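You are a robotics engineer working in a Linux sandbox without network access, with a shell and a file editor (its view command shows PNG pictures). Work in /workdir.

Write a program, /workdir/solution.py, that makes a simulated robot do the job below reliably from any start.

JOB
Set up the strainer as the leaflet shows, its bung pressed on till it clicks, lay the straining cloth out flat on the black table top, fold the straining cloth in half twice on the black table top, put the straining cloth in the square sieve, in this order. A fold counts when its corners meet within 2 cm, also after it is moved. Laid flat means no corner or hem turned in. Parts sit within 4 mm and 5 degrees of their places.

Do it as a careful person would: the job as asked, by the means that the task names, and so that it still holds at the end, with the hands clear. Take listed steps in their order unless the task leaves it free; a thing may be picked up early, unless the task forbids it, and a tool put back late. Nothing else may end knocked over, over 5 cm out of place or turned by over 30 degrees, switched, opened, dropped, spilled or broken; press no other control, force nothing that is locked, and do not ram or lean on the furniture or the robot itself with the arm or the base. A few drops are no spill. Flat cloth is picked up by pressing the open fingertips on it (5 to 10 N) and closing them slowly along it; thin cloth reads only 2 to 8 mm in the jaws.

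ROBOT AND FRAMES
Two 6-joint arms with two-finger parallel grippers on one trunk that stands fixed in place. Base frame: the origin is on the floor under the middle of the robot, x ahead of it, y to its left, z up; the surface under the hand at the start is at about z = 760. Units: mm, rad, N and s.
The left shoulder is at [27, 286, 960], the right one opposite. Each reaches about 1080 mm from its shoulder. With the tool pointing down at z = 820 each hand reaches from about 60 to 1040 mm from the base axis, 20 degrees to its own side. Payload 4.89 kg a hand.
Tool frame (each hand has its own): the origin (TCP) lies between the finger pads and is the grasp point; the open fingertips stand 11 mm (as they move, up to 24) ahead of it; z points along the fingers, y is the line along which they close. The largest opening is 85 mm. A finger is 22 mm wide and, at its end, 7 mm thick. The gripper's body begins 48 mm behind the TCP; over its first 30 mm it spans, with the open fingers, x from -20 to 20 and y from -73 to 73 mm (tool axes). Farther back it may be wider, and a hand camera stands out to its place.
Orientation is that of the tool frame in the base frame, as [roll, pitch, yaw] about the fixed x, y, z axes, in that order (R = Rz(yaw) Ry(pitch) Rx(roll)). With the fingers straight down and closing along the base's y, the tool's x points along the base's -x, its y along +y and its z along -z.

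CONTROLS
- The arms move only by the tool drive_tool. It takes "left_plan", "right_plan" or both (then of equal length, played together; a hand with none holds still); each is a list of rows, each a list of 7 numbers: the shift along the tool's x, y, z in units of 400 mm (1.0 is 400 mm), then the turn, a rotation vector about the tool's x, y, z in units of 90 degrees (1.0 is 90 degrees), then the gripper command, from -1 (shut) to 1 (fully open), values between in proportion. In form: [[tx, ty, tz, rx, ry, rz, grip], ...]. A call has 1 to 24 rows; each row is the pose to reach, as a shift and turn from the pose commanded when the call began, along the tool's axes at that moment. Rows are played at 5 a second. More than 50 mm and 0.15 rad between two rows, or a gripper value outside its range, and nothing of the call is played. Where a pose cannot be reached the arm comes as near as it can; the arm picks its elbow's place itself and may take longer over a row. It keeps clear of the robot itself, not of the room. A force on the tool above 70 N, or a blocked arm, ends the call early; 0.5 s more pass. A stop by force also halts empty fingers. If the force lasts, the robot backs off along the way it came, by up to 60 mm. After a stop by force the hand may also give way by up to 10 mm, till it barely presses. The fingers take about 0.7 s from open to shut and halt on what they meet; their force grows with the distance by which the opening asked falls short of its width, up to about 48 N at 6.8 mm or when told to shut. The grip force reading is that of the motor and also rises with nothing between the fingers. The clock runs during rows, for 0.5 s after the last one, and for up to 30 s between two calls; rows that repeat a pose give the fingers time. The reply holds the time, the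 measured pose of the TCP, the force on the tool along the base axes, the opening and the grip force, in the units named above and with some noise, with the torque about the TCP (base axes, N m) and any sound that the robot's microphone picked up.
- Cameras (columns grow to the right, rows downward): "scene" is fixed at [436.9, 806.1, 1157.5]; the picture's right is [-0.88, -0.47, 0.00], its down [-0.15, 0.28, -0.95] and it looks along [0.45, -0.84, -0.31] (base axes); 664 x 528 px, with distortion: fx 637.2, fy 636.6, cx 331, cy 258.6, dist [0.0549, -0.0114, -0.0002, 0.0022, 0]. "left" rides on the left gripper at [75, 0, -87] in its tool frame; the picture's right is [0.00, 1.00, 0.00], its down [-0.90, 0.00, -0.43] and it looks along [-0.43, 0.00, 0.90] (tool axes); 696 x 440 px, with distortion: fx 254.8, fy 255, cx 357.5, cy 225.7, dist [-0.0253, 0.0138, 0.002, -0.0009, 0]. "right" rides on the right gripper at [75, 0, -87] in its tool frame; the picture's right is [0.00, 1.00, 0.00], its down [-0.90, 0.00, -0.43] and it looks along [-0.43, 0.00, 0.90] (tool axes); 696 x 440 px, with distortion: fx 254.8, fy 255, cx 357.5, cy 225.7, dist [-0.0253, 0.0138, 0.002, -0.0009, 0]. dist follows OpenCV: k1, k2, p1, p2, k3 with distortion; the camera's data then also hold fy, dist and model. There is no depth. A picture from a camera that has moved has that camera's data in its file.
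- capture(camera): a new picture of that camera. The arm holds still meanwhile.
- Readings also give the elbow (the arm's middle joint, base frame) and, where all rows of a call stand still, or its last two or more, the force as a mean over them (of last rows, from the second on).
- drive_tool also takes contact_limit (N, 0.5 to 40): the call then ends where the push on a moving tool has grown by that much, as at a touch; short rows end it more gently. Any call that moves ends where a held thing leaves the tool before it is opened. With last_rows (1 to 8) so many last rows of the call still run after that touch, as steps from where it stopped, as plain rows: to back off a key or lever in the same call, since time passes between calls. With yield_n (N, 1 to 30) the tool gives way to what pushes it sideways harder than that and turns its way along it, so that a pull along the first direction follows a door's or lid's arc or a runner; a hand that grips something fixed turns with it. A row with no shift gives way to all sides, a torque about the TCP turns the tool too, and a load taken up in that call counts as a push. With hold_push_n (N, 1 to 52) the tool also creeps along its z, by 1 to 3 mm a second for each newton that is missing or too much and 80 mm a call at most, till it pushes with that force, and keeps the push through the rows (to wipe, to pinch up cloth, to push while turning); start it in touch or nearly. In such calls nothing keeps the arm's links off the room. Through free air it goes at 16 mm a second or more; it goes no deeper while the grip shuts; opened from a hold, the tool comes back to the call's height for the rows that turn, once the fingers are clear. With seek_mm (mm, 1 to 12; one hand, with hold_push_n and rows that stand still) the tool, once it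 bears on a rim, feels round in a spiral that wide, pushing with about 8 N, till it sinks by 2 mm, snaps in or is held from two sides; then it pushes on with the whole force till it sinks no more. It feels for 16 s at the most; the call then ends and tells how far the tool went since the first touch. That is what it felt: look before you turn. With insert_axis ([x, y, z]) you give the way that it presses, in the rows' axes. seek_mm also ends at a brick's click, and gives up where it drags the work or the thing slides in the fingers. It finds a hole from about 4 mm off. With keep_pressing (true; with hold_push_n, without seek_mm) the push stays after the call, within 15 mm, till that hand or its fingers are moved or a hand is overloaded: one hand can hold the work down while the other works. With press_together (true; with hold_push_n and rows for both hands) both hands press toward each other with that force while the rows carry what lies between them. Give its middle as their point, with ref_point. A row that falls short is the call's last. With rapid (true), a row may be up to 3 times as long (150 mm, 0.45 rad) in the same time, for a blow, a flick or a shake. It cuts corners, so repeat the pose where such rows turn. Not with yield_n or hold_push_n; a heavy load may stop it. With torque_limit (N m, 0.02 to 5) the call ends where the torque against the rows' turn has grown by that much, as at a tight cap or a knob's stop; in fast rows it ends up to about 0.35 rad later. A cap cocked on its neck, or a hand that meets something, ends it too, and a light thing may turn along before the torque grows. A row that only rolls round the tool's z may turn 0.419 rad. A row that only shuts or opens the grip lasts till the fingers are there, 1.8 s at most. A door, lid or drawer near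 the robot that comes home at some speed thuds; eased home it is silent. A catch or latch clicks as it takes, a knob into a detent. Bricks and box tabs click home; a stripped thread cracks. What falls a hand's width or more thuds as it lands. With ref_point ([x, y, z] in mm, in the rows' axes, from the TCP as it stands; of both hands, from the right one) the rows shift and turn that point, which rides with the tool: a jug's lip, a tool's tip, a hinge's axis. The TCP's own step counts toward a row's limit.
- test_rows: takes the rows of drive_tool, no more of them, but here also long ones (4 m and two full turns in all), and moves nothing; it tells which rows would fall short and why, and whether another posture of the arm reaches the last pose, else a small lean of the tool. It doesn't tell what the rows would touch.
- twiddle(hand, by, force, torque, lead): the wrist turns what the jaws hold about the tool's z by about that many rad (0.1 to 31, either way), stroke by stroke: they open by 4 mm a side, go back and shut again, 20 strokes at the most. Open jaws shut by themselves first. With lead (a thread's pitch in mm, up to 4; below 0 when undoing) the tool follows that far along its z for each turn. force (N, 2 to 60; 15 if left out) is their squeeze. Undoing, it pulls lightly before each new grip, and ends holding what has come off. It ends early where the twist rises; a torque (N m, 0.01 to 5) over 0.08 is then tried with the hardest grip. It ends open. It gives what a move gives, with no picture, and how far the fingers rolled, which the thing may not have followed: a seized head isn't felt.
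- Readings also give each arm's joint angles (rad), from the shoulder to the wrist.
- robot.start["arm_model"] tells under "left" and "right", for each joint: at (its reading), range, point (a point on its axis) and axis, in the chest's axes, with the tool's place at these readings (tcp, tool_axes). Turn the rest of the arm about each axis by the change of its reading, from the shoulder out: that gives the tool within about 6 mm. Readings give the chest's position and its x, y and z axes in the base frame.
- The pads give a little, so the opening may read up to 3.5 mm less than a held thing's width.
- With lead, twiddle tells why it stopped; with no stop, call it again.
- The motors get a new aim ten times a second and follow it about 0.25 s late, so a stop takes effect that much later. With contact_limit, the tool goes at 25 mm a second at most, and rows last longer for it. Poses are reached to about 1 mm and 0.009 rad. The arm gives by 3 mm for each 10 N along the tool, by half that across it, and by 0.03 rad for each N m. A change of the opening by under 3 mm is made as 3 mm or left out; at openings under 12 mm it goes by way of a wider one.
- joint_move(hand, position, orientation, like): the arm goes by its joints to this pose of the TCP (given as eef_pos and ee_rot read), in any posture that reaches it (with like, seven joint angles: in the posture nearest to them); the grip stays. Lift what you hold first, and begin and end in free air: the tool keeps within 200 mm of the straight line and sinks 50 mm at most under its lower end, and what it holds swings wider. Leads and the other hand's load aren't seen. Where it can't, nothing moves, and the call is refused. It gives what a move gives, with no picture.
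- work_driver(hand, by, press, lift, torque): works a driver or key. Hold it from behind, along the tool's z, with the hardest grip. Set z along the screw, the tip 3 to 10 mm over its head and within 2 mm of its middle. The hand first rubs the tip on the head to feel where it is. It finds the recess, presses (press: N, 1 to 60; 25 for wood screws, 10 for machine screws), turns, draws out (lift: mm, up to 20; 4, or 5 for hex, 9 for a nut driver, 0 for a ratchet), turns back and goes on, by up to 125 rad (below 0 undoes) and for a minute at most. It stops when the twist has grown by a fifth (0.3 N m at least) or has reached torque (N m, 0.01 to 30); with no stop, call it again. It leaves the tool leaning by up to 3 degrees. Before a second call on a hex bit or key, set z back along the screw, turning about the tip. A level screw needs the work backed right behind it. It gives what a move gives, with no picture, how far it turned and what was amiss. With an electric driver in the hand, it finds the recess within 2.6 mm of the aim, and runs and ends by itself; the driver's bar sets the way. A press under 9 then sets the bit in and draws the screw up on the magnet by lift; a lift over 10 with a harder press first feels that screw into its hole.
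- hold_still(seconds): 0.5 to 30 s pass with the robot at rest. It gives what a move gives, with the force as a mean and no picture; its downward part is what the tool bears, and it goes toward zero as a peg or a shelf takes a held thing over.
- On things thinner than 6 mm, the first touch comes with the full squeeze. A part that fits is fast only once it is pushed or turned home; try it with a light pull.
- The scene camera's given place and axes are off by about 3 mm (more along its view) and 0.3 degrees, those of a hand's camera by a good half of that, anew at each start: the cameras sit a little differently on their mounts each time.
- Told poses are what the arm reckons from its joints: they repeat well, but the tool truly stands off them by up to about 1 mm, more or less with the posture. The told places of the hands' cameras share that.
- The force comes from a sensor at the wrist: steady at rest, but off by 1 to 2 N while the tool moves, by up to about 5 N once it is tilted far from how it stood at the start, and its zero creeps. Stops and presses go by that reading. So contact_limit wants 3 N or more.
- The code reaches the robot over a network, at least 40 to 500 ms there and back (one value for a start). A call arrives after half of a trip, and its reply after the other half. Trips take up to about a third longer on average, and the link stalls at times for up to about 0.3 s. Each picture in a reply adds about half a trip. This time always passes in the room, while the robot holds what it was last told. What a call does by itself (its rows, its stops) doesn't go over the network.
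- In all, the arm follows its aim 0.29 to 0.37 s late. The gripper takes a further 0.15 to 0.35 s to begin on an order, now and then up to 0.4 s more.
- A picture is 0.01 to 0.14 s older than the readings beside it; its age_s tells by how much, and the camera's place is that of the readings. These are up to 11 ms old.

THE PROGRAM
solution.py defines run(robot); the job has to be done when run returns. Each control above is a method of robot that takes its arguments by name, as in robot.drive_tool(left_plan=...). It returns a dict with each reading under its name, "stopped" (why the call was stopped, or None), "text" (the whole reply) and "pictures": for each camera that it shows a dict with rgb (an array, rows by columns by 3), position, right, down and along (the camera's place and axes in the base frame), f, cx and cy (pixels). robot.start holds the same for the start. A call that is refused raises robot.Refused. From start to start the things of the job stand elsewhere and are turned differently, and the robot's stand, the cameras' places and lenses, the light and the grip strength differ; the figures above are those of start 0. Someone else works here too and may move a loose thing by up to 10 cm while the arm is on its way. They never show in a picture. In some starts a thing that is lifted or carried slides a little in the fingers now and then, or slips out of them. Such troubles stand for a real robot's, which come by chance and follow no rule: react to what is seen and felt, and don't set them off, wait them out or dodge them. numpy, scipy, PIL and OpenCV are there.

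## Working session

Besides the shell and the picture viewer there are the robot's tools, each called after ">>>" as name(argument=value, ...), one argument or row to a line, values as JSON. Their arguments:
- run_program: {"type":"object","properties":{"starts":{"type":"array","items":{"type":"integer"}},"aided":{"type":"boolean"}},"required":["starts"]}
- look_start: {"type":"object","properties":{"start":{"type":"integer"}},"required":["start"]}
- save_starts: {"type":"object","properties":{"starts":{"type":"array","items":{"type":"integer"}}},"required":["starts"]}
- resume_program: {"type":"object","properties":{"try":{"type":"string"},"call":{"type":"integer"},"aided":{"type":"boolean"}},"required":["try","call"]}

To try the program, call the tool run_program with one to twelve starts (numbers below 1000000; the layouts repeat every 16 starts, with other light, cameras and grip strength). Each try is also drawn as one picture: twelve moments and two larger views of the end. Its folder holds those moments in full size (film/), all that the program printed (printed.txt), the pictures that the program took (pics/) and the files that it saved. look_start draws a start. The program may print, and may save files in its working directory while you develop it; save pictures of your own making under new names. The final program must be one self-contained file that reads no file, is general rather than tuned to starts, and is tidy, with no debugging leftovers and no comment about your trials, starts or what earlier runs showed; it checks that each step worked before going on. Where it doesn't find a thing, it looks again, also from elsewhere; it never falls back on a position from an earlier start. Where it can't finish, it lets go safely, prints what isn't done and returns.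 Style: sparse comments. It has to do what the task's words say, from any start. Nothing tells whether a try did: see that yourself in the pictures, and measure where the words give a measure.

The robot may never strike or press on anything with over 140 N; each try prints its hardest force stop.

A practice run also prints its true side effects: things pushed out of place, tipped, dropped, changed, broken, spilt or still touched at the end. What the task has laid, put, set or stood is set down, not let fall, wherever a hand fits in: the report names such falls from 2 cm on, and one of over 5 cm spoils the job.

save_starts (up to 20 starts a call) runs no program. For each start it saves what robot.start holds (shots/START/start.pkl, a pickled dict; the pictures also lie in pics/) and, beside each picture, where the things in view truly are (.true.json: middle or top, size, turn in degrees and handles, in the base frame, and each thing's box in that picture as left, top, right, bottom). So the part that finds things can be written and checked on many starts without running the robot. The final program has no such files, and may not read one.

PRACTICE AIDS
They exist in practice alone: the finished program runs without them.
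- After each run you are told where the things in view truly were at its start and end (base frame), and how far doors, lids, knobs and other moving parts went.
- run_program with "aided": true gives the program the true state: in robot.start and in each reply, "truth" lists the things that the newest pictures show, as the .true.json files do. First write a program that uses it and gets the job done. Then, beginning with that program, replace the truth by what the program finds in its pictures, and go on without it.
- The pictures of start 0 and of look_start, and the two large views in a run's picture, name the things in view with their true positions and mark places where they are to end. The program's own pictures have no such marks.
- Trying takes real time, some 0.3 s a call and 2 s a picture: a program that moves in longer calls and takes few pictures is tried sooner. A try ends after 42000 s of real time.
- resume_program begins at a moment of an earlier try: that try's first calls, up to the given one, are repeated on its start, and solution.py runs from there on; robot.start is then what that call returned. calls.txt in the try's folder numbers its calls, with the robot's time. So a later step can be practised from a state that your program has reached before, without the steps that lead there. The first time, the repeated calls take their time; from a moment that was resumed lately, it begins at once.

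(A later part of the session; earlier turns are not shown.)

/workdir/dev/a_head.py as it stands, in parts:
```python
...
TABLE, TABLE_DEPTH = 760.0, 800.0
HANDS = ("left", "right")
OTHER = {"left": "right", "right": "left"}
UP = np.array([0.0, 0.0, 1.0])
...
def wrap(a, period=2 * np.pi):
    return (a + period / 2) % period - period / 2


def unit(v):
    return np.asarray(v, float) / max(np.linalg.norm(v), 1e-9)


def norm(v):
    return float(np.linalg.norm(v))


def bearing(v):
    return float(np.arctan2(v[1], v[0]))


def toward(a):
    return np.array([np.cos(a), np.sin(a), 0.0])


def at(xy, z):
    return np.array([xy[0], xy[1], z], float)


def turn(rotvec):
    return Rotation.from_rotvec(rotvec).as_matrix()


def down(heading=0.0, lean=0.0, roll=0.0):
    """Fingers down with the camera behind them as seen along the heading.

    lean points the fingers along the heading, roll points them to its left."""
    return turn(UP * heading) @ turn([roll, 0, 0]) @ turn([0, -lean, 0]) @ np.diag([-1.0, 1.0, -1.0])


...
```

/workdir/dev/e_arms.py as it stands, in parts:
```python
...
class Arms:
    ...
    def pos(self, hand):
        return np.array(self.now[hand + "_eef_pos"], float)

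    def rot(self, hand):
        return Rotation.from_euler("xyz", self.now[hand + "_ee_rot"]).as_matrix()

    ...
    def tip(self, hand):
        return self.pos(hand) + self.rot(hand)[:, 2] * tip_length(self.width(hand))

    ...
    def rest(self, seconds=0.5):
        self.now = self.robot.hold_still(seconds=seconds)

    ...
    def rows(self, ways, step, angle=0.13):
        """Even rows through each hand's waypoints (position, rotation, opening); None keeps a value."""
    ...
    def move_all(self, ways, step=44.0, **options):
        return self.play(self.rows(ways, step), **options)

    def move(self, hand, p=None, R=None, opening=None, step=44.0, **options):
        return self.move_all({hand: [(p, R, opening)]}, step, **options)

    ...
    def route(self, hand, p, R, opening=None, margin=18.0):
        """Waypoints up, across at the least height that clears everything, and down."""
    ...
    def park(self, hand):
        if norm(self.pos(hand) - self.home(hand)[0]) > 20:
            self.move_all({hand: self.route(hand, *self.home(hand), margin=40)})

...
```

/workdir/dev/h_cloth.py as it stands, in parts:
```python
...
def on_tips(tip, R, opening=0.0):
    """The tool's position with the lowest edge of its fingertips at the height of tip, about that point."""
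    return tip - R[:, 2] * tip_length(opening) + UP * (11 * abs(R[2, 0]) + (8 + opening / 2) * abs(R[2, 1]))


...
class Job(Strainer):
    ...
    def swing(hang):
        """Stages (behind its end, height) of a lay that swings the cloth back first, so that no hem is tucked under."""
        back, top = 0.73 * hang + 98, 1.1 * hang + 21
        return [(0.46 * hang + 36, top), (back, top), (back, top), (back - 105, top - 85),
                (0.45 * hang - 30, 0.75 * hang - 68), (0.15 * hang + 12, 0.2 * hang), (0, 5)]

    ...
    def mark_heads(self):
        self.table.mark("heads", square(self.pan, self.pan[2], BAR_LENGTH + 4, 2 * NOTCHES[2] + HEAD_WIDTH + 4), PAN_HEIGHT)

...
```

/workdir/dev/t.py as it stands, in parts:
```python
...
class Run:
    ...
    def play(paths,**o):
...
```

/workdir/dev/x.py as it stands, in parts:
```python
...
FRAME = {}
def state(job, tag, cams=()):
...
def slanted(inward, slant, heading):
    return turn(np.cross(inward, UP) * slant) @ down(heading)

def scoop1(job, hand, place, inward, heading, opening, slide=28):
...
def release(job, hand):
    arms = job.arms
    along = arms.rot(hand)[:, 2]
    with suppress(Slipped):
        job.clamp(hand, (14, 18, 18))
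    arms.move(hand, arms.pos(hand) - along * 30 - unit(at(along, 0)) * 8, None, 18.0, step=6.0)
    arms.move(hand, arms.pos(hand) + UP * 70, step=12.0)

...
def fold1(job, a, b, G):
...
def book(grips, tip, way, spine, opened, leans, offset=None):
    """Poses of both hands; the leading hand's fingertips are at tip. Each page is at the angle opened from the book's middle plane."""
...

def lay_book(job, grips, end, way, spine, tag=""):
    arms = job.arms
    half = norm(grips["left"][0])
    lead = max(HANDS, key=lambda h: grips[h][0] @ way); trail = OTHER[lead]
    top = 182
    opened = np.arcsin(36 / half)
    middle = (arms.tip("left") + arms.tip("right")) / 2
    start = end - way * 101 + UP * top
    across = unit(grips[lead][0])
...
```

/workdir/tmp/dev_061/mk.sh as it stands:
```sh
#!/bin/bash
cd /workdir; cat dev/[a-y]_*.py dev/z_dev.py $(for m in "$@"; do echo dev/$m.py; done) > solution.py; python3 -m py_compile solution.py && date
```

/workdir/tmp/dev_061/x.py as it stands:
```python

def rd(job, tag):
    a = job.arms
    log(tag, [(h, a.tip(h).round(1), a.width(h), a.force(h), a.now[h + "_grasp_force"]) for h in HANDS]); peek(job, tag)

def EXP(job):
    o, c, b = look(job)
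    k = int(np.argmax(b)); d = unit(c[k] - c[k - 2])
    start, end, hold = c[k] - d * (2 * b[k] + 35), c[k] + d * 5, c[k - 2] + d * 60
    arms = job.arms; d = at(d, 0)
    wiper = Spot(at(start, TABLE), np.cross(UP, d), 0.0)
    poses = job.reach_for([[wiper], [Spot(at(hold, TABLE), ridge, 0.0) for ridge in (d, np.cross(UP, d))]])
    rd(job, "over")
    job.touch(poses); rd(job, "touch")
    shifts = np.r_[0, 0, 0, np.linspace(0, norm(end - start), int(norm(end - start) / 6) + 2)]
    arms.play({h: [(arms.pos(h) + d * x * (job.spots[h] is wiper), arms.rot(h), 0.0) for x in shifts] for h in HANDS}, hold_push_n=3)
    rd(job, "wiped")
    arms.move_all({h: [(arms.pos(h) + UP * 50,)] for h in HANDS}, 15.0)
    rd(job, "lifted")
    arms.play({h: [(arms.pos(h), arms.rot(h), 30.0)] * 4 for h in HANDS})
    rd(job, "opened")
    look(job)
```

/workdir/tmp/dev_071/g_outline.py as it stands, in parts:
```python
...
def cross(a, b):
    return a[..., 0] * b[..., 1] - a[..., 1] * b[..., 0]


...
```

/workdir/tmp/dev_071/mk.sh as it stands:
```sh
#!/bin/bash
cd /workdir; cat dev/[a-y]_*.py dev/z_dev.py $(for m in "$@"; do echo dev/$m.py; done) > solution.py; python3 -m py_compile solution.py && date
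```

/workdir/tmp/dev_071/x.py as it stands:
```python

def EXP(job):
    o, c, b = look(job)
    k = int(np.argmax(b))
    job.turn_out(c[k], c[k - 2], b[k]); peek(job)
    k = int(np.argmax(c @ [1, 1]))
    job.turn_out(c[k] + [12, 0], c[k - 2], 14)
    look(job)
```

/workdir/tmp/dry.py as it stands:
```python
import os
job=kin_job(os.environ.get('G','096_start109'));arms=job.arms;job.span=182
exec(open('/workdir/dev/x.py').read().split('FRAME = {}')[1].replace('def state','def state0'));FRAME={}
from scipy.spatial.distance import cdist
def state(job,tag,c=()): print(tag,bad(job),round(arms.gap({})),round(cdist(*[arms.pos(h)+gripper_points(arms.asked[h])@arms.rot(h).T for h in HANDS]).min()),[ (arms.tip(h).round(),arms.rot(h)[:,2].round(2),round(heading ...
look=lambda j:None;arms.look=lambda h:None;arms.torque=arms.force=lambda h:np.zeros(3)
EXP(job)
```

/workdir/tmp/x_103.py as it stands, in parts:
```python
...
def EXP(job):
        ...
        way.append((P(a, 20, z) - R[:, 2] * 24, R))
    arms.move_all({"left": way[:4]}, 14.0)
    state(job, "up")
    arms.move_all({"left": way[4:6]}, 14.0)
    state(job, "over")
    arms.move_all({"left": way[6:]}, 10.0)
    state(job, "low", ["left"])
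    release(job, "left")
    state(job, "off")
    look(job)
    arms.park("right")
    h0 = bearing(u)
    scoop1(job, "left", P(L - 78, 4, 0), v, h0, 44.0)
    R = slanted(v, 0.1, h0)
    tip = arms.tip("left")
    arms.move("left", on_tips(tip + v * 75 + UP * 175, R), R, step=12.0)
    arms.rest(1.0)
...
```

```bash
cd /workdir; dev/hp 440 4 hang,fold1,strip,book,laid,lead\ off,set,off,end
```

```text
104_start109
[1 0s p0] plan [0] [('left', array([488., 126.]), 0.0), ('right', array([490., -55.]), 0.0)]
[6 547s p0] pinched [('left', 1.8), ('right', 1.8)]
[8 554s p0] span 180.48227463495556
[9 554s p1] lay [437.  61.] [-1.  0.] 1 0 0.7
[14 560s p2] RESULT fold1 [(1.8, 0.3, 9.9), (1.8, -0.1, 10.3)] [[577, 220, 3], [579, -97, 1], [579, -96, 8], [580, 212, 7]] gap 317
[18 564s p5] RESULT strip [(1.8, -0.7, 182.5), (1.8, -0.3, 182.2)] [[533, 213, 43], [501, -72, 38], [528, -85, 39], [543, 208, 40]] gap 298
[21 569s p6] RESULT book [(1.8, -2.0, 187.5), (1.8, -0.2, 186.7)] [[506, 5, 40], [496, -63, 38], [515, -49, 46], [505, -7, 43]] gap 68
[26 572s p9] RESULT laid [(1.8, -2.6, 10.4), (1.8, -0.1, 54.6)] [[553, -13, 5], [492, -62, 8], [521, -41, 1], [527, -30, 5]] gap 78
[32 578s p12] RESULT lead off [(17.5, -3.4, 160.4), (1.8, -0.5, 54.8)] [[553, -13, 5], [493, -61, 9], [521, -41, 1], [527, -30, 4]] gap 76
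[35 581s p14] RESULT set [(17.5, -3.2, 160.3), (1.8, -0.5, 10.4)] [[554, -9, 6], [513, -34, 11], [529, -29, 1], [531, -22, 1]] gap 48
[39 586s p16] RESULT off [(17.5, -3.1, 160.3), (25.5, -0.6, 96.0)] [[554, -9, 6], [513, -34, 11], [529, -29, 1], [531, -22, 1]] gap 48
[44 593s p19] quad [[388.0, -33.0], [553.0, -5.0], [534.0, 136.0], [376.0, 125.0]] [168. 142. 159. 159.] [4. 0. 1. 2.] 20.5 0.275 0.0
[45 593s p20] RESULT end [(84.7, -0.3, 341.8), (84.7, -0.9, 341.1)] [[554, -9, 6], [513, -34, 11], [529, -29, 1], [531, -22, 1]] gap 48
```

View /workdir/tmp/a.png

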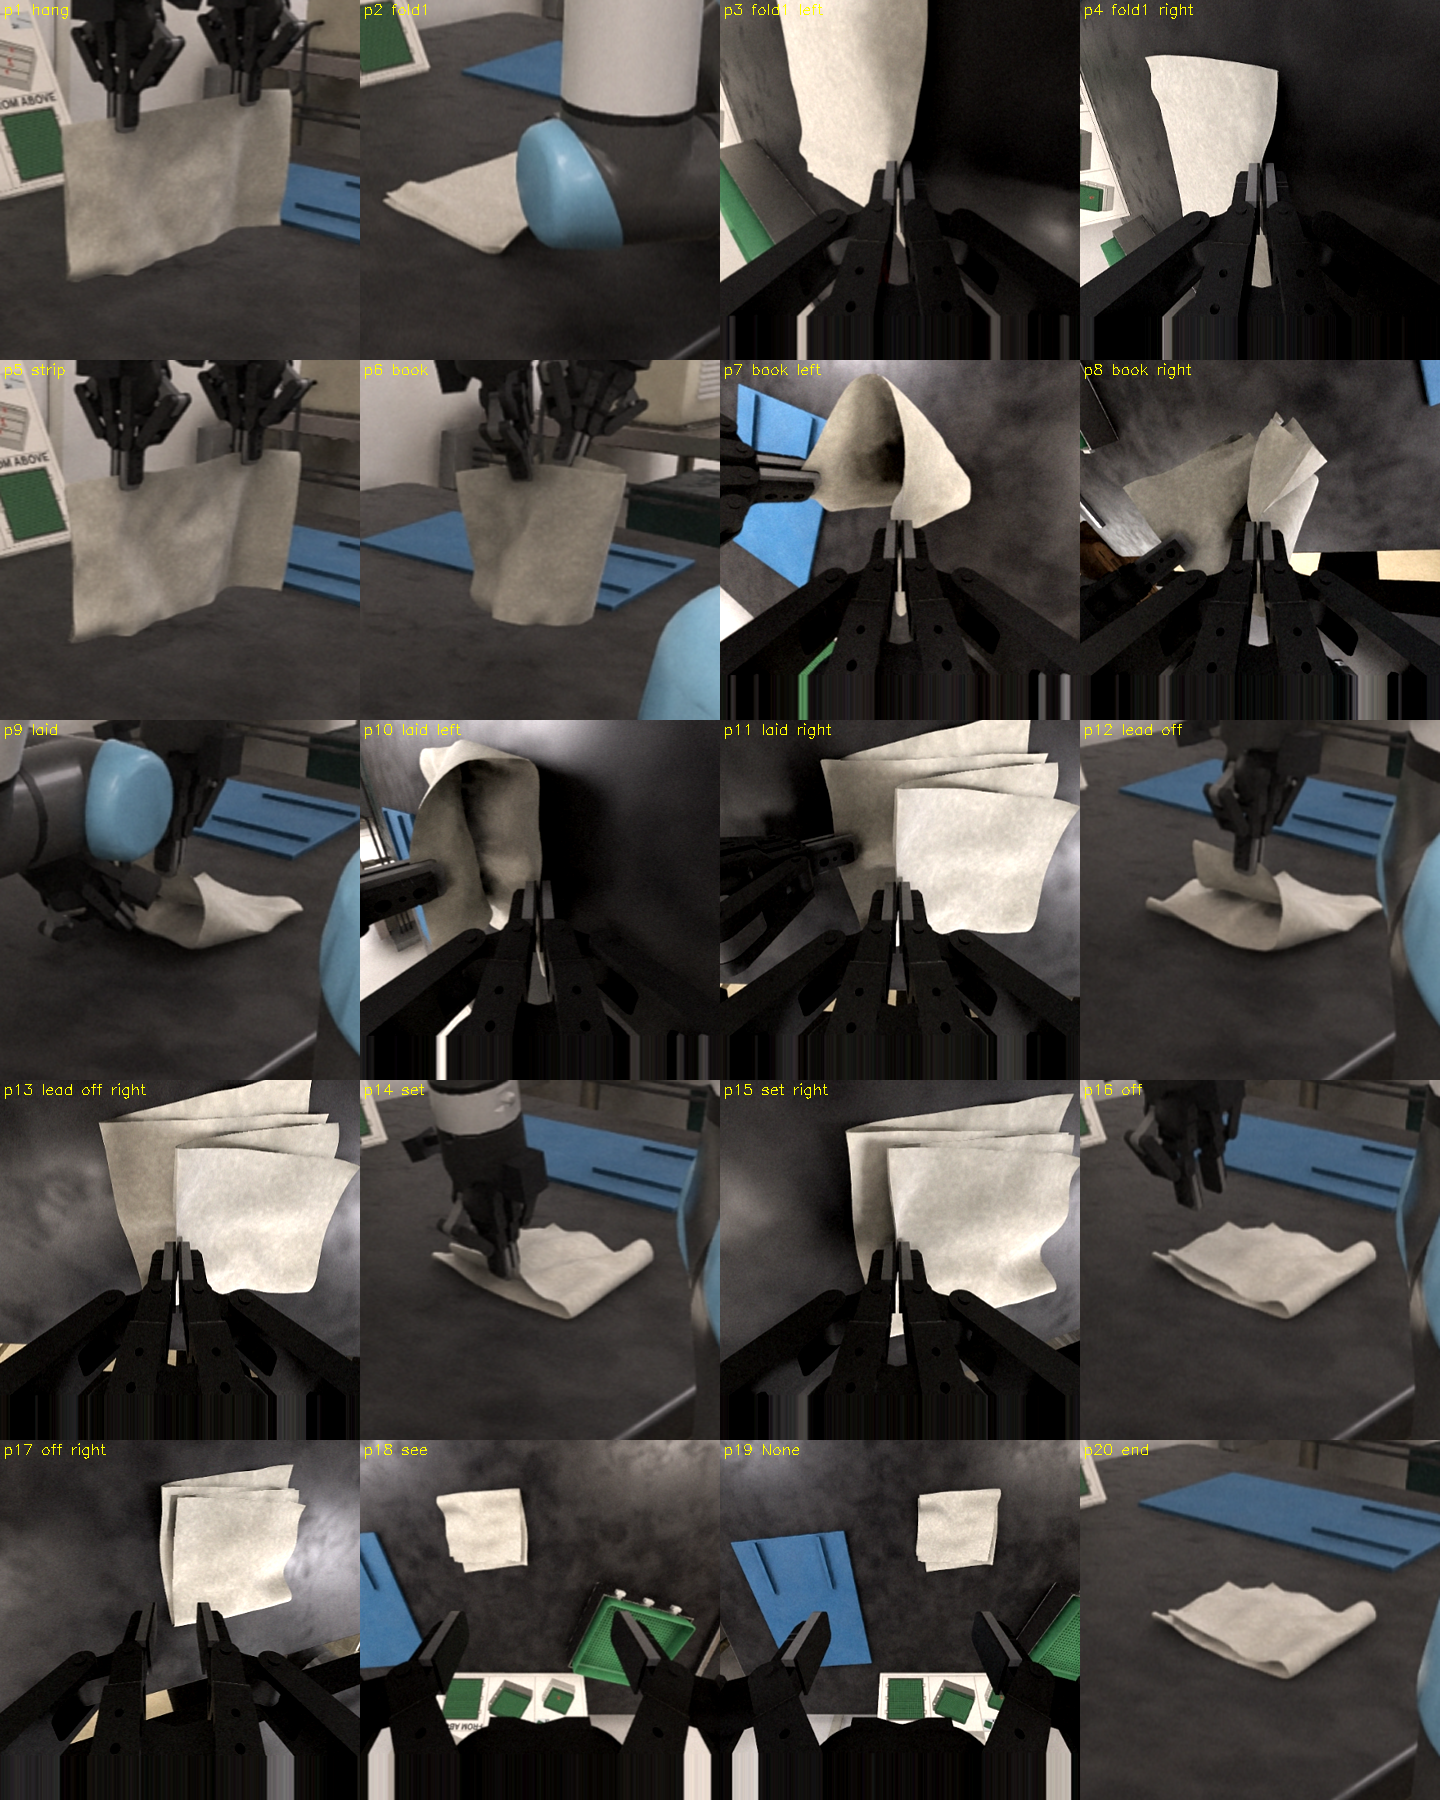

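```bash
cd /workdir; python3 - <<'E'
s=open('dev/x.py').read()
a=s.index('def lay_book'); 
s=s[:a]+'''def lay_book(job, grips, end, way, spine, drag=100):
    arms = job.arms
    half = norm(grips["left"][0])
    lead = max(HANDS, key=lambda h: grips[h][0] @ way); trail = OTHER[lead]
    top = 182
    opened = np.arcsin(36 / half)
    middle = (arms.tip("left") + arms.tip("right")) / 2
    start = end - way * (101 + drag) + UP * top
    across = unit(grips[lead][0])
    ways = {h: [] for h in HANDS}
    over = at(middle - job.crease * 90, TABLE + top)
    for f, o in ((0, np.pi / 2), (0.25, 1.25), (0.5, 0.9), (0.75, 0.6), (1, opened)):
        spin = turn(UP * wrap(bearing(way) - bearing(across)) * (f - 1))
        lean = np.interp(o, [opened, 0.9, np.pi / 2], [0.42, 0.2, 0])
        centre = over + (start - way * 36 - over) * f
        for h, pose in book(grips, centre + spin @ way * half * np.sin(o), spin @ way, spin @ spine, o, (lean, -lean)).items():
            ways[h].append(pose)
    arms.move_all(ways, 14.0)
    arms.rest(1.0)
    state(job, "book")
    ways = {h: [] for h in HANDS}
    for behind, height, lean, gap, rise in ((202, top, 0.42, 72, 0), (202, top, 0.42, 72, 0), (97, 92, 0.55, 66, 22), (34, 38, 0.7, 54, 38), (20, 22, 0.75, 47, 44), (0, 8, 0.8, 38, 50), (-drag / 2, 8, 0.8, 38, 50), (-drag, 5, 0.8, 38, 50)):
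        flat = np.arcsin(gap / 2 / half) * (1 - min(rise / 40, 1))
        for h, pose in book(grips, end - way * (behind + drag) + UP * height, way, spine, flat, (lean, lean - 0.84), -way * gap + UP * rise + spine * 16 * rise / 50).items():
            ways[h].append(pose)
    arms.play(arms.rows({h: w[:-3] for h, w in ways.items()}, 149.0, 0.44), rapid=True)
    arms.move_all({h: w[-3:-2] for h, w in ways.items()}, 12.0)
    state(job, "laid")
    arms.move_all({h: w[-2:-1] for h, w in ways.items()}, 12.0)
    state(job, "half")
    arms.move_all({h: w[-1:] for h, w in ways.items()}, 12.0)
    state(job, "drag", HANDS)
    arms.play({lead: [(arms.pos(lead), arms.rot(lead), x) for x in (14, 18, 18)]})
    along = arms.rot(lead)[:, 2]
    arms.move(lead, arms.pos(lead) - along * 30 + way * 10, None, 18.0, step=6.0)
    arms.move(lead, arms.pos(lead) + way * 230 + UP * 150, step=30.0)
    R = book(grips, end, way, spine, 0, (0, 0.5))[trail][1]
    arms.move_all({trail: [(on_tips(end - way * 6 + UP * 24 + spine * 4, R), R), (on_tips(end + way * 8 + UP * 8, R), R)]}, 8.0)
    state(job, "set", [trail])
    arms.play({trail: [(arms.pos(trail), arms.rot(trail), x) for x in (14, 26, 26)]})
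    arms.move_all({trail: [(arms.pos(trail) + way * 27 + UP * 12,), (arms.pos(trail) + way * 37 + UP * 85,)]}, 12.0)
    state(job, "off", [trail])

def relay(job, hand, end, way, heading):
    arms = job.arms
    R = slanted(-way, 0.1, heading)
    arms.move(hand, on_tips(arms.tip(hand) - way * 75 + UP * 178, R), R, step=12.0)
    arms.rest(1.0)
    state(job, "hang", [hand])
    path = []
    for (behind, height), lean in zip(job.swing(142), np.interp(range(7), [2, 6], [0.1, 0.8])):
        R = slanted(-way, lean, heading)
        path.append((on_tips(end - way * behind + UP * height, R), R))
    arms.move_all({hand: path[:1]}, 20.0)
    arms.rest(1.0)
    arms.play(arms.rows({hand: path[1:-1]}, 149.0, 0.44), rapid=True)
    arms.move_all({hand: path[-1:]}, 12.0)
    state(job, "relaid", [hand])

def EXP(job):
    arms = job.arms
    a, b = np.array([488., 194, TABLE]), np.array([490., -122.5, TABLE])
    FRAME.update(a=np.array([0, 0, TABLE]), d=np.array([1., 0, 0])); job.mark_heads()
    grips = fold1(job, a, b, 68)
    state(job, "fold1")
    end, way = np.array([460., 160, TABLE]), toward(np.pi / 2)
    lay_book(job, grips, end, way, toward(np.pi))
    job.cloth = np.array([460., 100, TABLE])
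    look(job)
    arms.park("right")
    scoop1(job, "left", end + way * 24, -way, 0.0, 40.0, 34)
    relay(job, "left", end, way, 0.0)
    release(job, "left")
    look(job)
    state(job, "end")
'''
open('dev/x.py','w').write(s)
E
dev/mk.sh stdata m18 x; dev/py < tmp/dry.py | cut -c1-80
```

```text
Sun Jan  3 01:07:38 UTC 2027
plan [0] [('left', array([488., 126.]), 0.0), ('right', array([490., -55.]), 0.0
pinched [('left', 4.0), ('right', 4.0)]
span 177.17298571890927
lay [437.  61.] [-1.  0.] 1 0 0.7
fold1 {} 35 35 [(array([437., 150., 770.]), array([ 0.64, -0.  , -0.76]), -4.71)
book {('gap', '?'): 4} 4 21 [(array([460., -41., 947.]), array([ 0.  , -0.41, -0
laid {('gap', '?'): -9} -9 24 [(array([460.,  60., 774.]), array([-0.  , -0.72, 
half {('gap', '?'): -9} -9 24 [(array([460., 110., 774.]), array([-0.  , -0.72, 
drag {('gap', '?'): -9} -9 24 [(array([460., 160., 771.]), array([-0.  , -0.72, 
set {('gap', '?'): -10} 71 82 [(array([460., 422., 942.]), array([-0.  , -0.72, 
off {} 56 63 [(array([460., 422., 942.]), array([-0.  , -0.72, -0.7 ]), 0.0), (a
touch {} 607 629 [(array([460., 178., 778.]), array([-0.  , -0.78, -0.62]), -0.0
slid {} 575 599 [(array([460., 144., 778.]), array([-0.  , -0.78, -0.62]), -0.0)
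shut {} 592 622 [(array([460., 155., 762.]), array([-0.  , -0.78, -0.62]), -0.0)
hang {} 405 443 [(array([460.,  80., 941.]), array([-0. , -0.1, -1. ]), -0.0), (
relaid {} 585 616 [(array([460., 160., 771.]), array([ 0.  , -0.72, -0.7 ]), 0.0
end {} 587 618 [(array([460., 190., 862.]), array([ 0.  , -0.72, -0.7 ]), 0.0), 
```

>>> resume_program(
  try="096_start109",
  call=286,
  aided=true,
)

```text
start 109: the program ran to its end; ended at 627 s after 70 calls; force stops 0; side effects: none; picture: runs/105_start109/film.png
truly, at the start (base frame, mm): straining pan middle [719.0, 371.0, 790.0], turned -17.0 degrees; support bar middle [494.0, -309.0, 781.0], turned -85.0 degrees; support bar middle [540.0, -305.0, 781.0], turned -85.0 degrees; support bar middle [585.0, -301.0, 781.0], turned -85.0 degrees; square sieve middle [774.0, -347.0, 786.0], turned -131.0 degrees; drain bung middle [423.0, 261.0, 772.0], turned -119.0 degrees; straining cloth middle [659.0, 8.0, 782.0], its own corners [[626.0, -18.0, 761.0], [708.0, -55.0, 761.0], [724.0, 2.0, 818.0], [543.0, 118.0, 761.0]], 26% lying open; black table top top [675.0, 100.0, 760.0], turned 0.0 degrees; square sieve top [774.0, -347.0, 772.0], turned -131.0 degrees; sieve board middle [661.0, -294.0, 768.0], turned -85.0 degrees; aluminium guide bar middle [700.0, 630.0, 769.0], turned -2.0 degrees
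truly, at the end (base frame, mm): straining pan middle [719.0, 371.0, 790.0], turned -17.0 degrees; support bar middle [698.0, 305.0, 803.0], turned 163.0 degrees; support bar middle [720.0, 371.0, 803.0], turned -17.0 degrees; support bar middle [739.0, 438.0, 803.0], turned -17.0 degrees; square sieve middle [718.0, 371.0, 827.0], turned 163.0 degrees; straining cloth middle [450.0, 68.0, 770.0], its own corners [[527.0, 14.0, 762.0], [459.0, -2.0, 769.0], [492.0, 3.0, 765.0], [523.0, 10.0, 766.0]], 23% lying open; black table top top [675.0, 100.0, 760.0], turned 0.0 degrees; square sieve top [718.0, 371.0, 813.0], turned -17.0 degrees
```

```bash
cd /workdir; dev/hp 440 5 book,laid,drag,set,off,touch,shut,hang,relaid,end
```

```text
105_start109
[1 0s p0] plan [0] [('left', array([488., 126.]), 0.0), ('right', array([490., -55.]), 0.0)]
[6 538s p0] pinched [('left', 1.8), ('right', 1.8)]
[8 545s p0] span 179.54005940072253
[9 545s p1] lay [437.  61.] [-1.  0.] 1 0 0.7
[14 551s p2] RESULT fold1 [(1.8, 0.5, 10.1), (1.8, -0.2, 9.9)] [[576, 221, 3], [579, -95, 1], [579, -95, 8], [579, 213, 7]] gap 316
[18 561s p3] RESULT book [(1.8, -1.8, 186.8), (1.8, -0.5, 186.5)] [[499, -21, 45], [496, -116, 39], [515, -93, 45], [498, -46, 39]] gap 95
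[21 565s p4] RESULT laid [(1.8, -2.8, 14.2), (1.8, 0.0, 57.8)] [[545, -65, 5], [490, -107, 10], [518, -88, 5], [538, -71, 8]] gap 69
[23 567s p5] RESULT half [(1.8, -2.9, 13.0), (1.8, 0.0, 58.0)] [[542, -18, 5], [487, -58, 10], [515, -39, 4], [535, -22, 8]] gap 68
[25 569s p6] RESULT drag [(1.8, -3.2, 10.9), (1.8, 0.1, 55.8)] [[541, 31, 5], [487, -8, 10], [515, 10, 5], [535, 27, 8]] gap 66
[32 579s p9] RESULT set [(17.5, -3.2, 181.0), (1.8, 0.0, 11.4)] [[542, 34, 5], [514, 25, 16], [529, 27, 3], [540, 32, 7]] gap 31
[36 584s p11] RESULT off [(17.5, -3.2, 181.0), (25.5, -0.3, 97.0)] [[542, 34, 5], [514, 25, 15], [529, 27, 3], [540, 32, 7]] gap 31
[41 591s p14] quad [[382.0, 24.0], [543.0, 30.0], [533.0, 189.0], [375.0, 184.0]] [161. 160. 159. 160.] [2. 5. 3. 4.] 4.6 0.263 0.0
[46 600s p15] RESULT touch [(39.9, -2.9, 20.2), (85.0, -0.3, 259.6)] [[542, 34, 5], [514, 25, 15], [529, 27, 3], [540, 32, 7]] gap 31
[49 603s p17] RESULT slid [(39.9, -3.1, 20.4), (85.0, -0.7, 259.6)] [[541, 13, 5], [513, 4, 15], [528, 6, 3], [539, 11, 6]] gap 31
[52 605s p19] RESULT shut [(1.0, 2.6, 6.0), (85.0, -0.3, 259.6)] [[541, 15, 5], [514, 5, 15], [528, 8, 3], [539, 13, 6]] gap 30
[56 611s p21] RESULT hang [(1.0, -1.2, 183.5), (85.0, -0.3, 259.6)] [[529, 14, 4], [494, 76, 22], [492, 94, 19], [525, 12, 7]] gap 89
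[62 617s p23] RESULT relaid [(1.0, -3.0, 11.0), (85.0, 0.0, 259.8)] [[526, 14, 3], [459, 0, 10], [491, 3, 8], [522, 11, 7]] gap 68
[69 626s p26] quad [[345.0, 31.0], [514.0, 12.0], [496.0, 149.0], [443.0, 169.0]] [170. 138.  57. 169.] [9. 1. 1. 3.] 41.8 0.22 0.0
[70 626s p27] RESULT end [(84.7, -0.7, 342.2), (85.0, -0.2, 341.9)] [[527, 14, 2], [459, -2, 9], [492, 3, 5], [523, 10, 6]] gap 70
```

View /workdir/tmp/a.png

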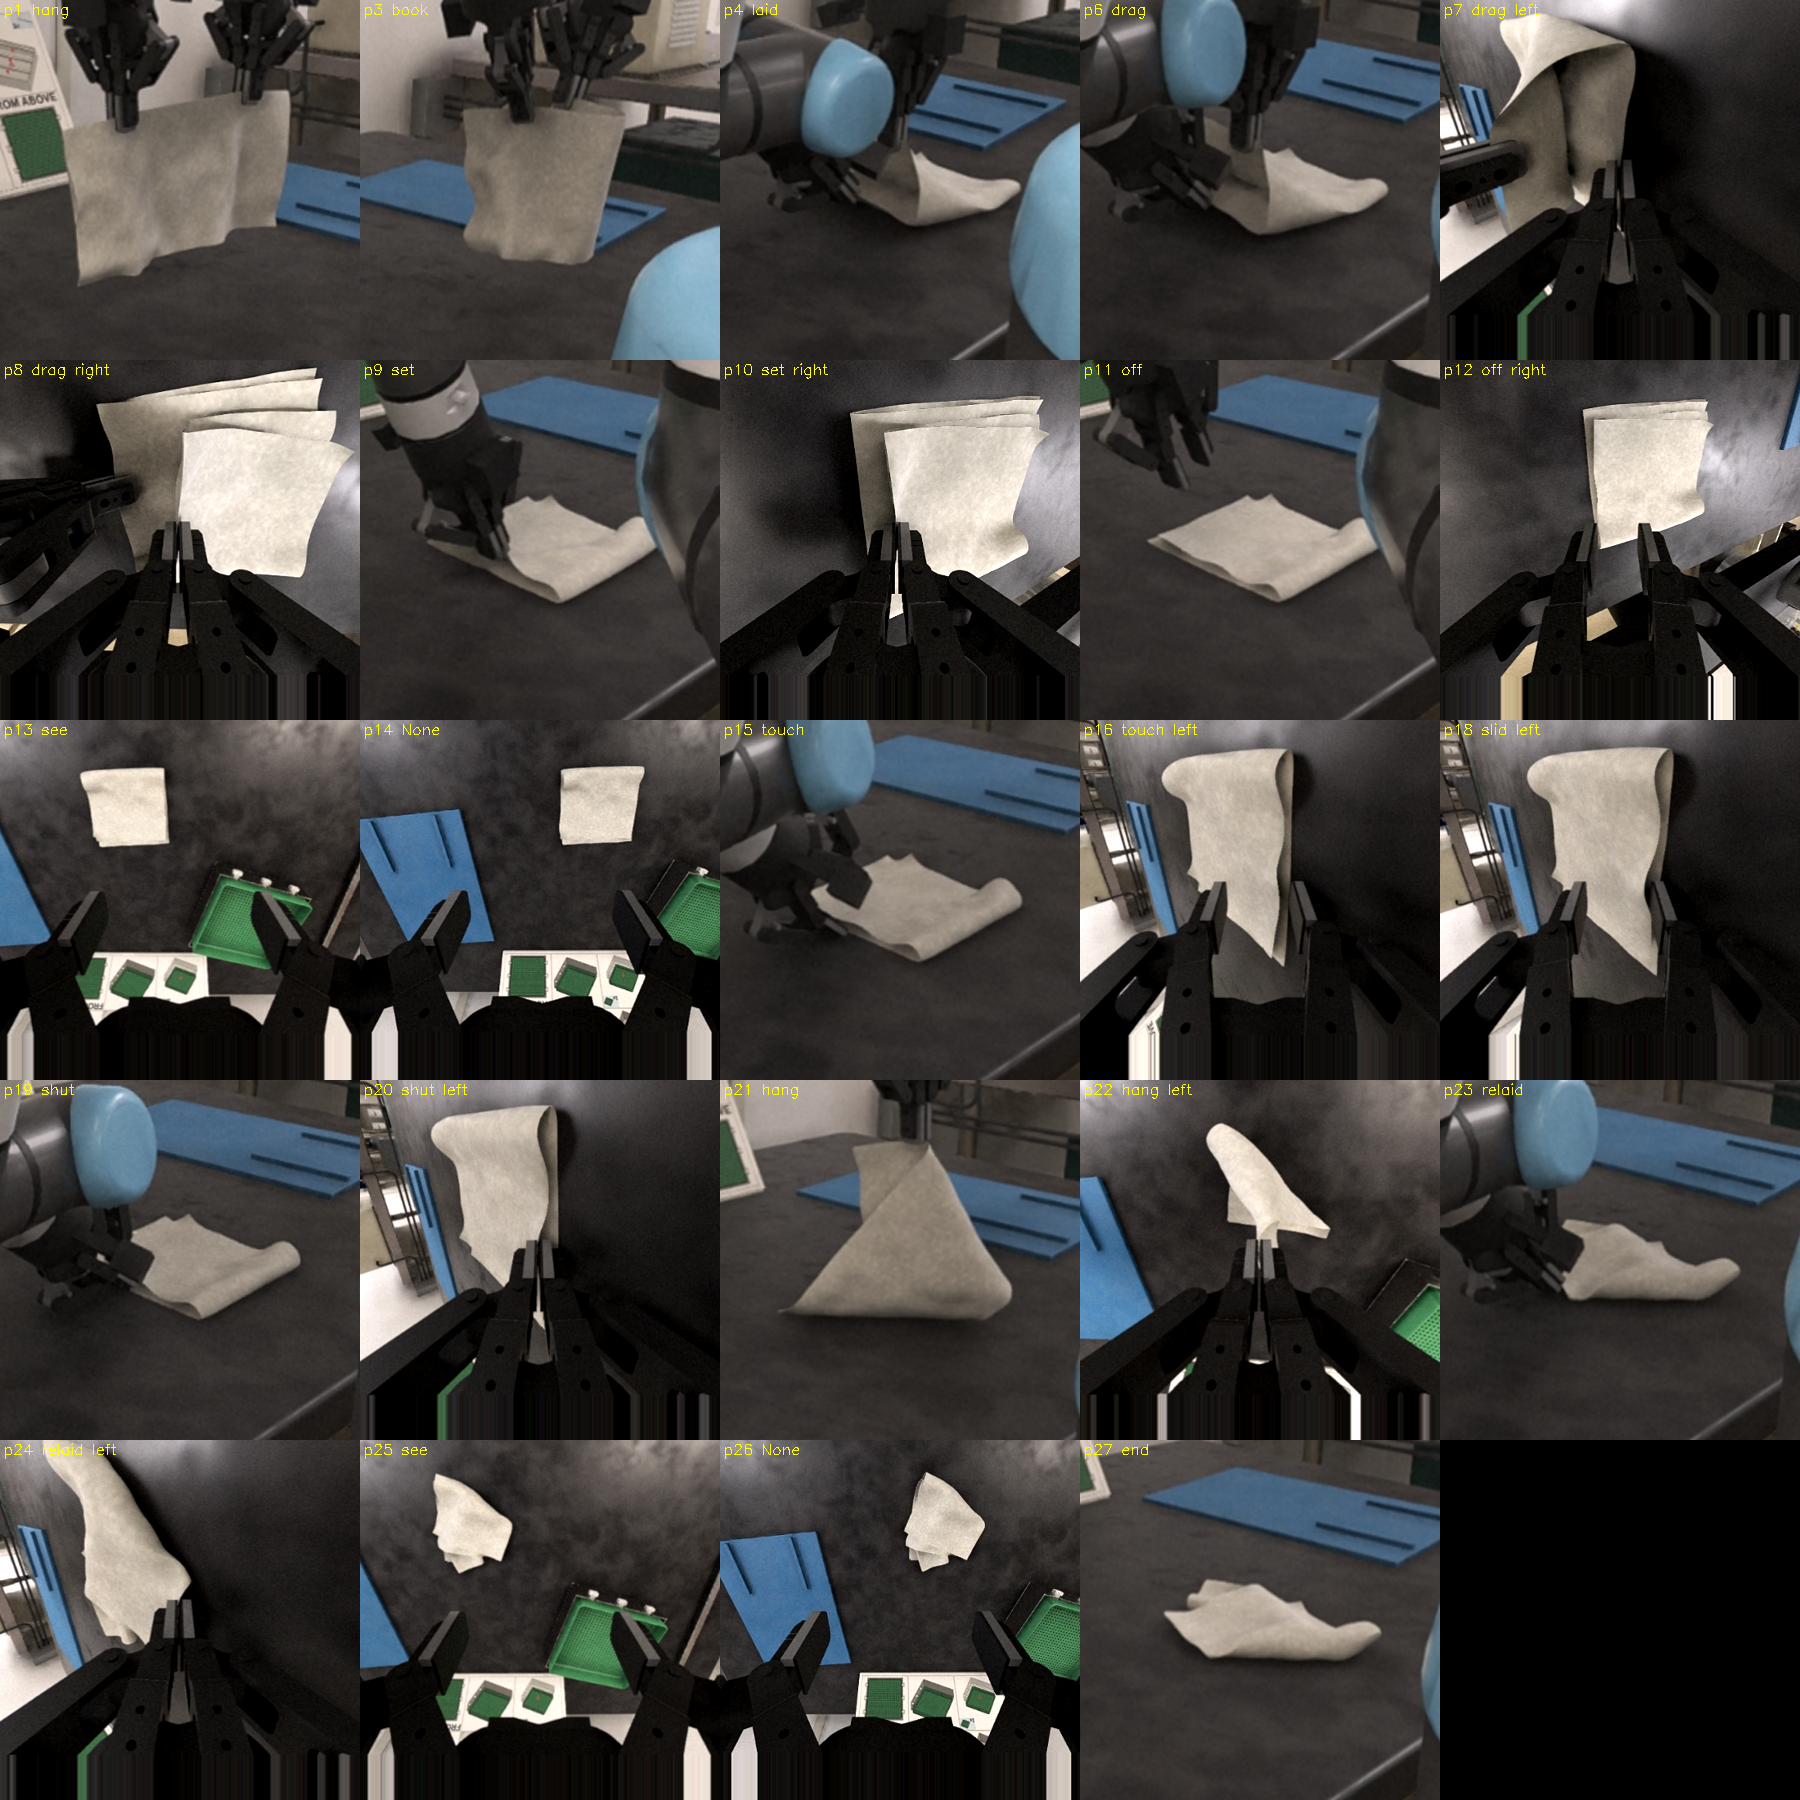

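```bash
cd /workdir; python3 - <<'E'
s=open('dev/x.py').read()
s=s.replace("(on_tips(end + way * 8 + UP * 8, R), R)]}, 8.0)","(on_tips(end + way * 11 - spine * 5 + UP * 8, R), R)]}, 8.0)")
s=s.replace('''    state(job, "half")\n''','').replace('''    state(job, "drag", HANDS)''','''    state(job, "drag")''').replace('''    state(job, "book")\n''','').replace('state(job, "off", [trail])','state(job, "off")')
a=s.index('def EXP')
s=s[:a]+'''def pat(job, hand, place, inward, opening=0.0, push=0.0):
    arms = job.arms
    R = down(bearing(inward))
    p = on_tips(place, R, opening)
    arms.move_all({hand: arms.route(hand, p + UP * 45 - inward * push, R, opening)})
    arms.move(hand, p + UP * 8, step=8.0)
    arms.move(hand, p - UP * 6, step=4.0, contact_limit=8)
    arms.move(hand, arms.pos(hand) + UP * 45, step=15.0)

def EXP(job):
    arms = job.arms
    a, b = np.array([488., 194, TABLE]), np.array([490., -122.5, TABLE])
    FRAME.update(a=np.array([0, 0, TABLE]), d=np.array([1., 0, 0])); job.mark_heads()
    grips = fold1(job, a, b, 68)
    state(job, "fold1")
    tip = at(arms.tip("left"), TABLE + 2)
    R = turn(np.cross(UP, job.crease) * -0.3) @ grips["left"][1]
    Q = turn(np.cross(UP, job.crease) * -0.3) @ grips["right"][1]
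    arms.move_all({"left": [(on_tips(tip, R), R)], "right": [(on_tips(at(arms.tip("right"), TABLE + 25) - job.crease * 8, Q), Q)]}, 10.0)
    state(job, "kink", ["left"])
    end, way = np.array([460., 160, TABLE]), toward(np.pi / 2)
    lay_book(job, grips, end, way, toward(np.pi))
    job.cloth = np.array([460., 100, TABLE])
    o, c, b = look(job)
    H, O = sorted(sorted(c, key=lambda q: q[0])[:2], key=lambda q: q[1])
    along = at(unit(O - H), 0); inward = np.cross(along, UP)
    for k, x in enumerate((14, 70, 142)):
        pat(job, "right", at(H, TABLE) + along * x + inward * 7, inward)
        state(job, f"pat{k}")
    o, c, b = look(job)
    arms.park("right")
    q = np.mean(sorted(c, key=lambda q: q[1])[2:], 0)
    scoop1(job, "left", at(q, TABLE) + toward(0) * 6, -way, 0.0, 40.0, 34)
    relay(job, "left", end, way, 0.0)
    release(job, "left")
    look(job)
    state(job, "end")
'''
open('dev/x.py','w').write(s)
s=open('tmp/dry.py').read()
s=s.replace("look=lambda j:None","look=lambda j:(None,np.array([[382,24],[543,30],[533,189],[375,184.]]),None)")
open('tmp/dry.py','w').write(s)
E
dev/mk.sh stdata m18 x; dev/py < tmp/dry.py | cut -c1-80
```

```text
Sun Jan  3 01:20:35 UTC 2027
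plan [0] [('left', array([488., 126.]), 0.0), ('right', array([490., -55.]), 0.0
pinched [('left', 4.0), ('right', 4.0)]
span 177.17298571890927
lay [437.  61.] [-1.  0.] 1 0 0.7
fold1 {} 35 35 [(array([437., 150., 770.]), array([ 0.64, -0.  , -0.76]), -4.71)
kink {} 40 39 [(array([437., 150., 764.]), array([-0.3 ,  0.  , -0.96]), -4.71),
laid {('gap', '?'): -9} -9 24 [(array([460.,  60., 774.]), array([-0.  , -0.72, 
drag {('gap', '?'): -9} -9 24 [(array([460., 160., 771.]), array([-0.  , -0.72, 
set {('gap', '?'): -10} 68 79 [(array([460., 422., 942.]), array([-0.  , -0.72, 
off {} 53 60 [(array([460., 422., 942.]), array([-0.  , -0.72, -0.7 ]), 0.0), (a
pat0 {} 318 324 [(array([460., 422., 942.]), array([-0.  , -0.72, -0.7 ]), 0.0),
pat1 {} 267 272 [(array([460., 422., 942.]), array([-0.  , -0.72, -0.7 ]), 0.0),
pat2 {} 204 205 [(array([460., 422., 942.]), array([-0.  , -0.72, -0.7 ]), 0.0),
touch {} 610 632 [(array([460., 180., 778.]), array([-0.  , -0.78, -0.62]), -0.0
slid {} 577 601 [(array([460., 146., 778.]), array([-0.  , -0.78, -0.62]), -0.0)
shut {} 595 624 [(array([460., 157., 762.]), array([-0.  , -0.78, -0.62]), -0.0)
hang {} 407 446 [(array([460.,  82., 941.]), array([-0. , -0.1, -1. ]), -0.0), (
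relaid {} 585 616 [(array([460., 160., 771.]), array([ 0.  , -0.72, -0.7 ]), 0.0
end {} 587 618 [(array([460., 190., 862.]), array([ 0.  , -0.72, -0.7 ]), 0.0), 
```

>>> resume_program(
  try="096_start109",
  call=286,
  aided=true,
)

```text
start 109: the program ran to its end; ended at 605 s after 50 calls; force stops 0; side effects: none; picture: runs/106_start109/film.png
truly, at the start (base frame, mm): straining pan middle [719.0, 371.0, 790.0], turned -17.0 degrees; support bar middle [494.0, -309.0, 781.0], turned -85.0 degrees; support bar middle [540.0, -305.0, 781.0], turned -85.0 degrees; support bar middle [585.0, -301.0, 781.0], turned -85.0 degrees; square sieve middle [774.0, -347.0, 786.0], turned -131.0 degrees; drain bung middle [423.0, 261.0, 772.0], turned -119.0 degrees; straining cloth middle [659.0, 8.0, 782.0], its own corners [[626.0, -18.0, 761.0], [708.0, -55.0, 761.0], [724.0, 2.0, 818.0], [543.0, 118.0, 761.0]], 26% lying open; black table top top [675.0, 100.0, 760.0], turned 0.0 degrees; square sieve top [774.0, -347.0, 772.0], turned -131.0 degrees; sieve board middle [661.0, -294.0, 768.0], turned -85.0 degrees; aluminium guide bar middle [700.0, 630.0, 769.0], turned -2.0 degrees
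truly, at the end (base frame, mm): straining pan middle [719.0, 371.0, 790.0], turned -17.0 degrees; support bar middle [698.0, 305.0, 803.0], turned 163.0 degrees; support bar middle [720.0, 371.0, 803.0], turned -17.0 degrees; support bar middle [739.0, 438.0, 803.0], turned -17.0 degrees; square sieve middle [718.0, 371.0, 827.0], turned 163.0 degrees; straining cloth middle [457.0, 104.0, 763.0], its own corners [[542.0, 38.0, 766.0], [518.0, 26.0, 775.0], [528.0, 28.0, 762.0], [539.0, 39.0, 766.0]], 26% lying open; black table top top [675.0, 100.0, 760.0], turned 0.0 degrees; square sieve top [718.0, 371.0, 813.0], turned -17.0 degrees
<run_path>.Mishap: the right hand can't get there
```

```bash
cd /workdir; dev/hp 440 5 kink,drag,off,pat0,pat1,pat2,touch,hang,relaid,end
```

```text
106_start109
[1 0s p0] plan [0] [('left', array([488., 126.]), 0.0), ('right', array([490., -55.]), 0.0)]
[6 538s p0] pinched [('left', 1.8), ('right', 1.8)]
[8 544s p0] span 180.4490582295252
[9 544s p1] lay [437.  61.] [-1.  0.] 1 0 0.7
[14 550s p2] RESULT fold1 [(1.8, 0.4, 10.1), (1.8, 0.2, 10.6)] [[576, 221, 3], [579, -96, 1], [579, -97, 8], [581, 212, 7]] gap 318
[16 553s p3] RESULT kink [(1.8, 2.5, 5.5), (1.8, -0.2, 27.9)] [[577, 219, 3], [575, -98, 1], [575, -99, 8], [582, 210, 7]] gap 318
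[23 565s p5] RESULT laid [(1.8, -2.7, 14.4), (1.8, 0.2, 58.1)] [[553, -62, 5], [495, -109, 8], [519, -88, 1], [527, -70, 14]] gap 74
[26 569s p6] RESULT drag [(1.8, -3.1, 10.2), (1.8, -0.1, 55.5)] [[550, 35, 4], [492, -11, 8], [515, 10, 1], [524, 28, 14]] gap 74
[31 578s p7] RESULT set [(17.5, -3.2, 181.8), (1.8, 0.0, 11.3)] [[552, 44, 6], [518, 26, 13], [529, 29, 1], [540, 40, 5]] gap 39
[35 583s p9] RESULT off [(17.5, -3.4, 181.8), (25.5, -0.1, 97.4)] [[552, 44, 6], [518, 25, 13], [529, 29, 1], [540, 40, 5]] gap 39
[39 590s p11] quad [[393.0, 26.0], [552.0, 44.0], [534.0, 201.0], [376.0, 185.0]] [160. 158. 158. 160.] [3. 2. 3. 3.] 13.5 0.268 0.0
[44 597s p12] RESULT pat0 [(85.0, -0.1, 342.1), (0.0, -0.1, 47.1)] [[545, 38, 6], [519, 26, 14], [529, 28, 2], [540, 38, 5]] gap 29
[49 604s p13] RESULT pat1 [(85.0, 0.0, 342.1), (0.0, 0.0, 47.4)] [[542, 38, 6], [518, 26, 15], [528, 28, 2], [539, 39, 6]] gap 28
[50 605s p13]    >> right hand out of reach, approached as far as the arm can: row 3 (row 3: the arm would meet the other arm; short by 6.0 mm and 0.0 rad)
[50 605s p13] Traceback (most recent call last):
  File "solution.py", line 2623, in run
    main(Spy(robot))
    ~~~~^^^^^^^^^^^^
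  File "solution.py", line 2653, in main
    EXP(job)
    ~~~^^^^^
  File "solution.py", line 2821, in EXP
    pat(job, "right", at(H, TABLE) + along * x + inward * 7, inward)
    ~~~^^^^^^^^^^^^^^^^^^^^^^^^^^^^^^^^^^^^^^^^^^^^^^^^^^^^^^^^^^^^^
  File "solution.py", line 2798, in pat
    arms.move_all({hand: arms.route(hand, p + UP * 45 - inward * push, R, opening)})
    ~~~~~~~~~~~~~^^^^^^^^^^^^^^^^^^^^^^^^^^^^^^^^^^^^^^^^^^^^^^^^^^^^^^^^^^^^^^^^^^^
  File "solution.py", line 868, in move_all
    return self.play(self.rows(ways, step), **options)
           ~~~~~~~~~^^^^^^^^^^^^^^^^^^^^^^^^^^^^^^^^^^
  File "solution.py", line 842, in play
    raise Mishap(f"the {hand} hand can't get there")
<run_path>.Mishap: the right hand can't get there
```

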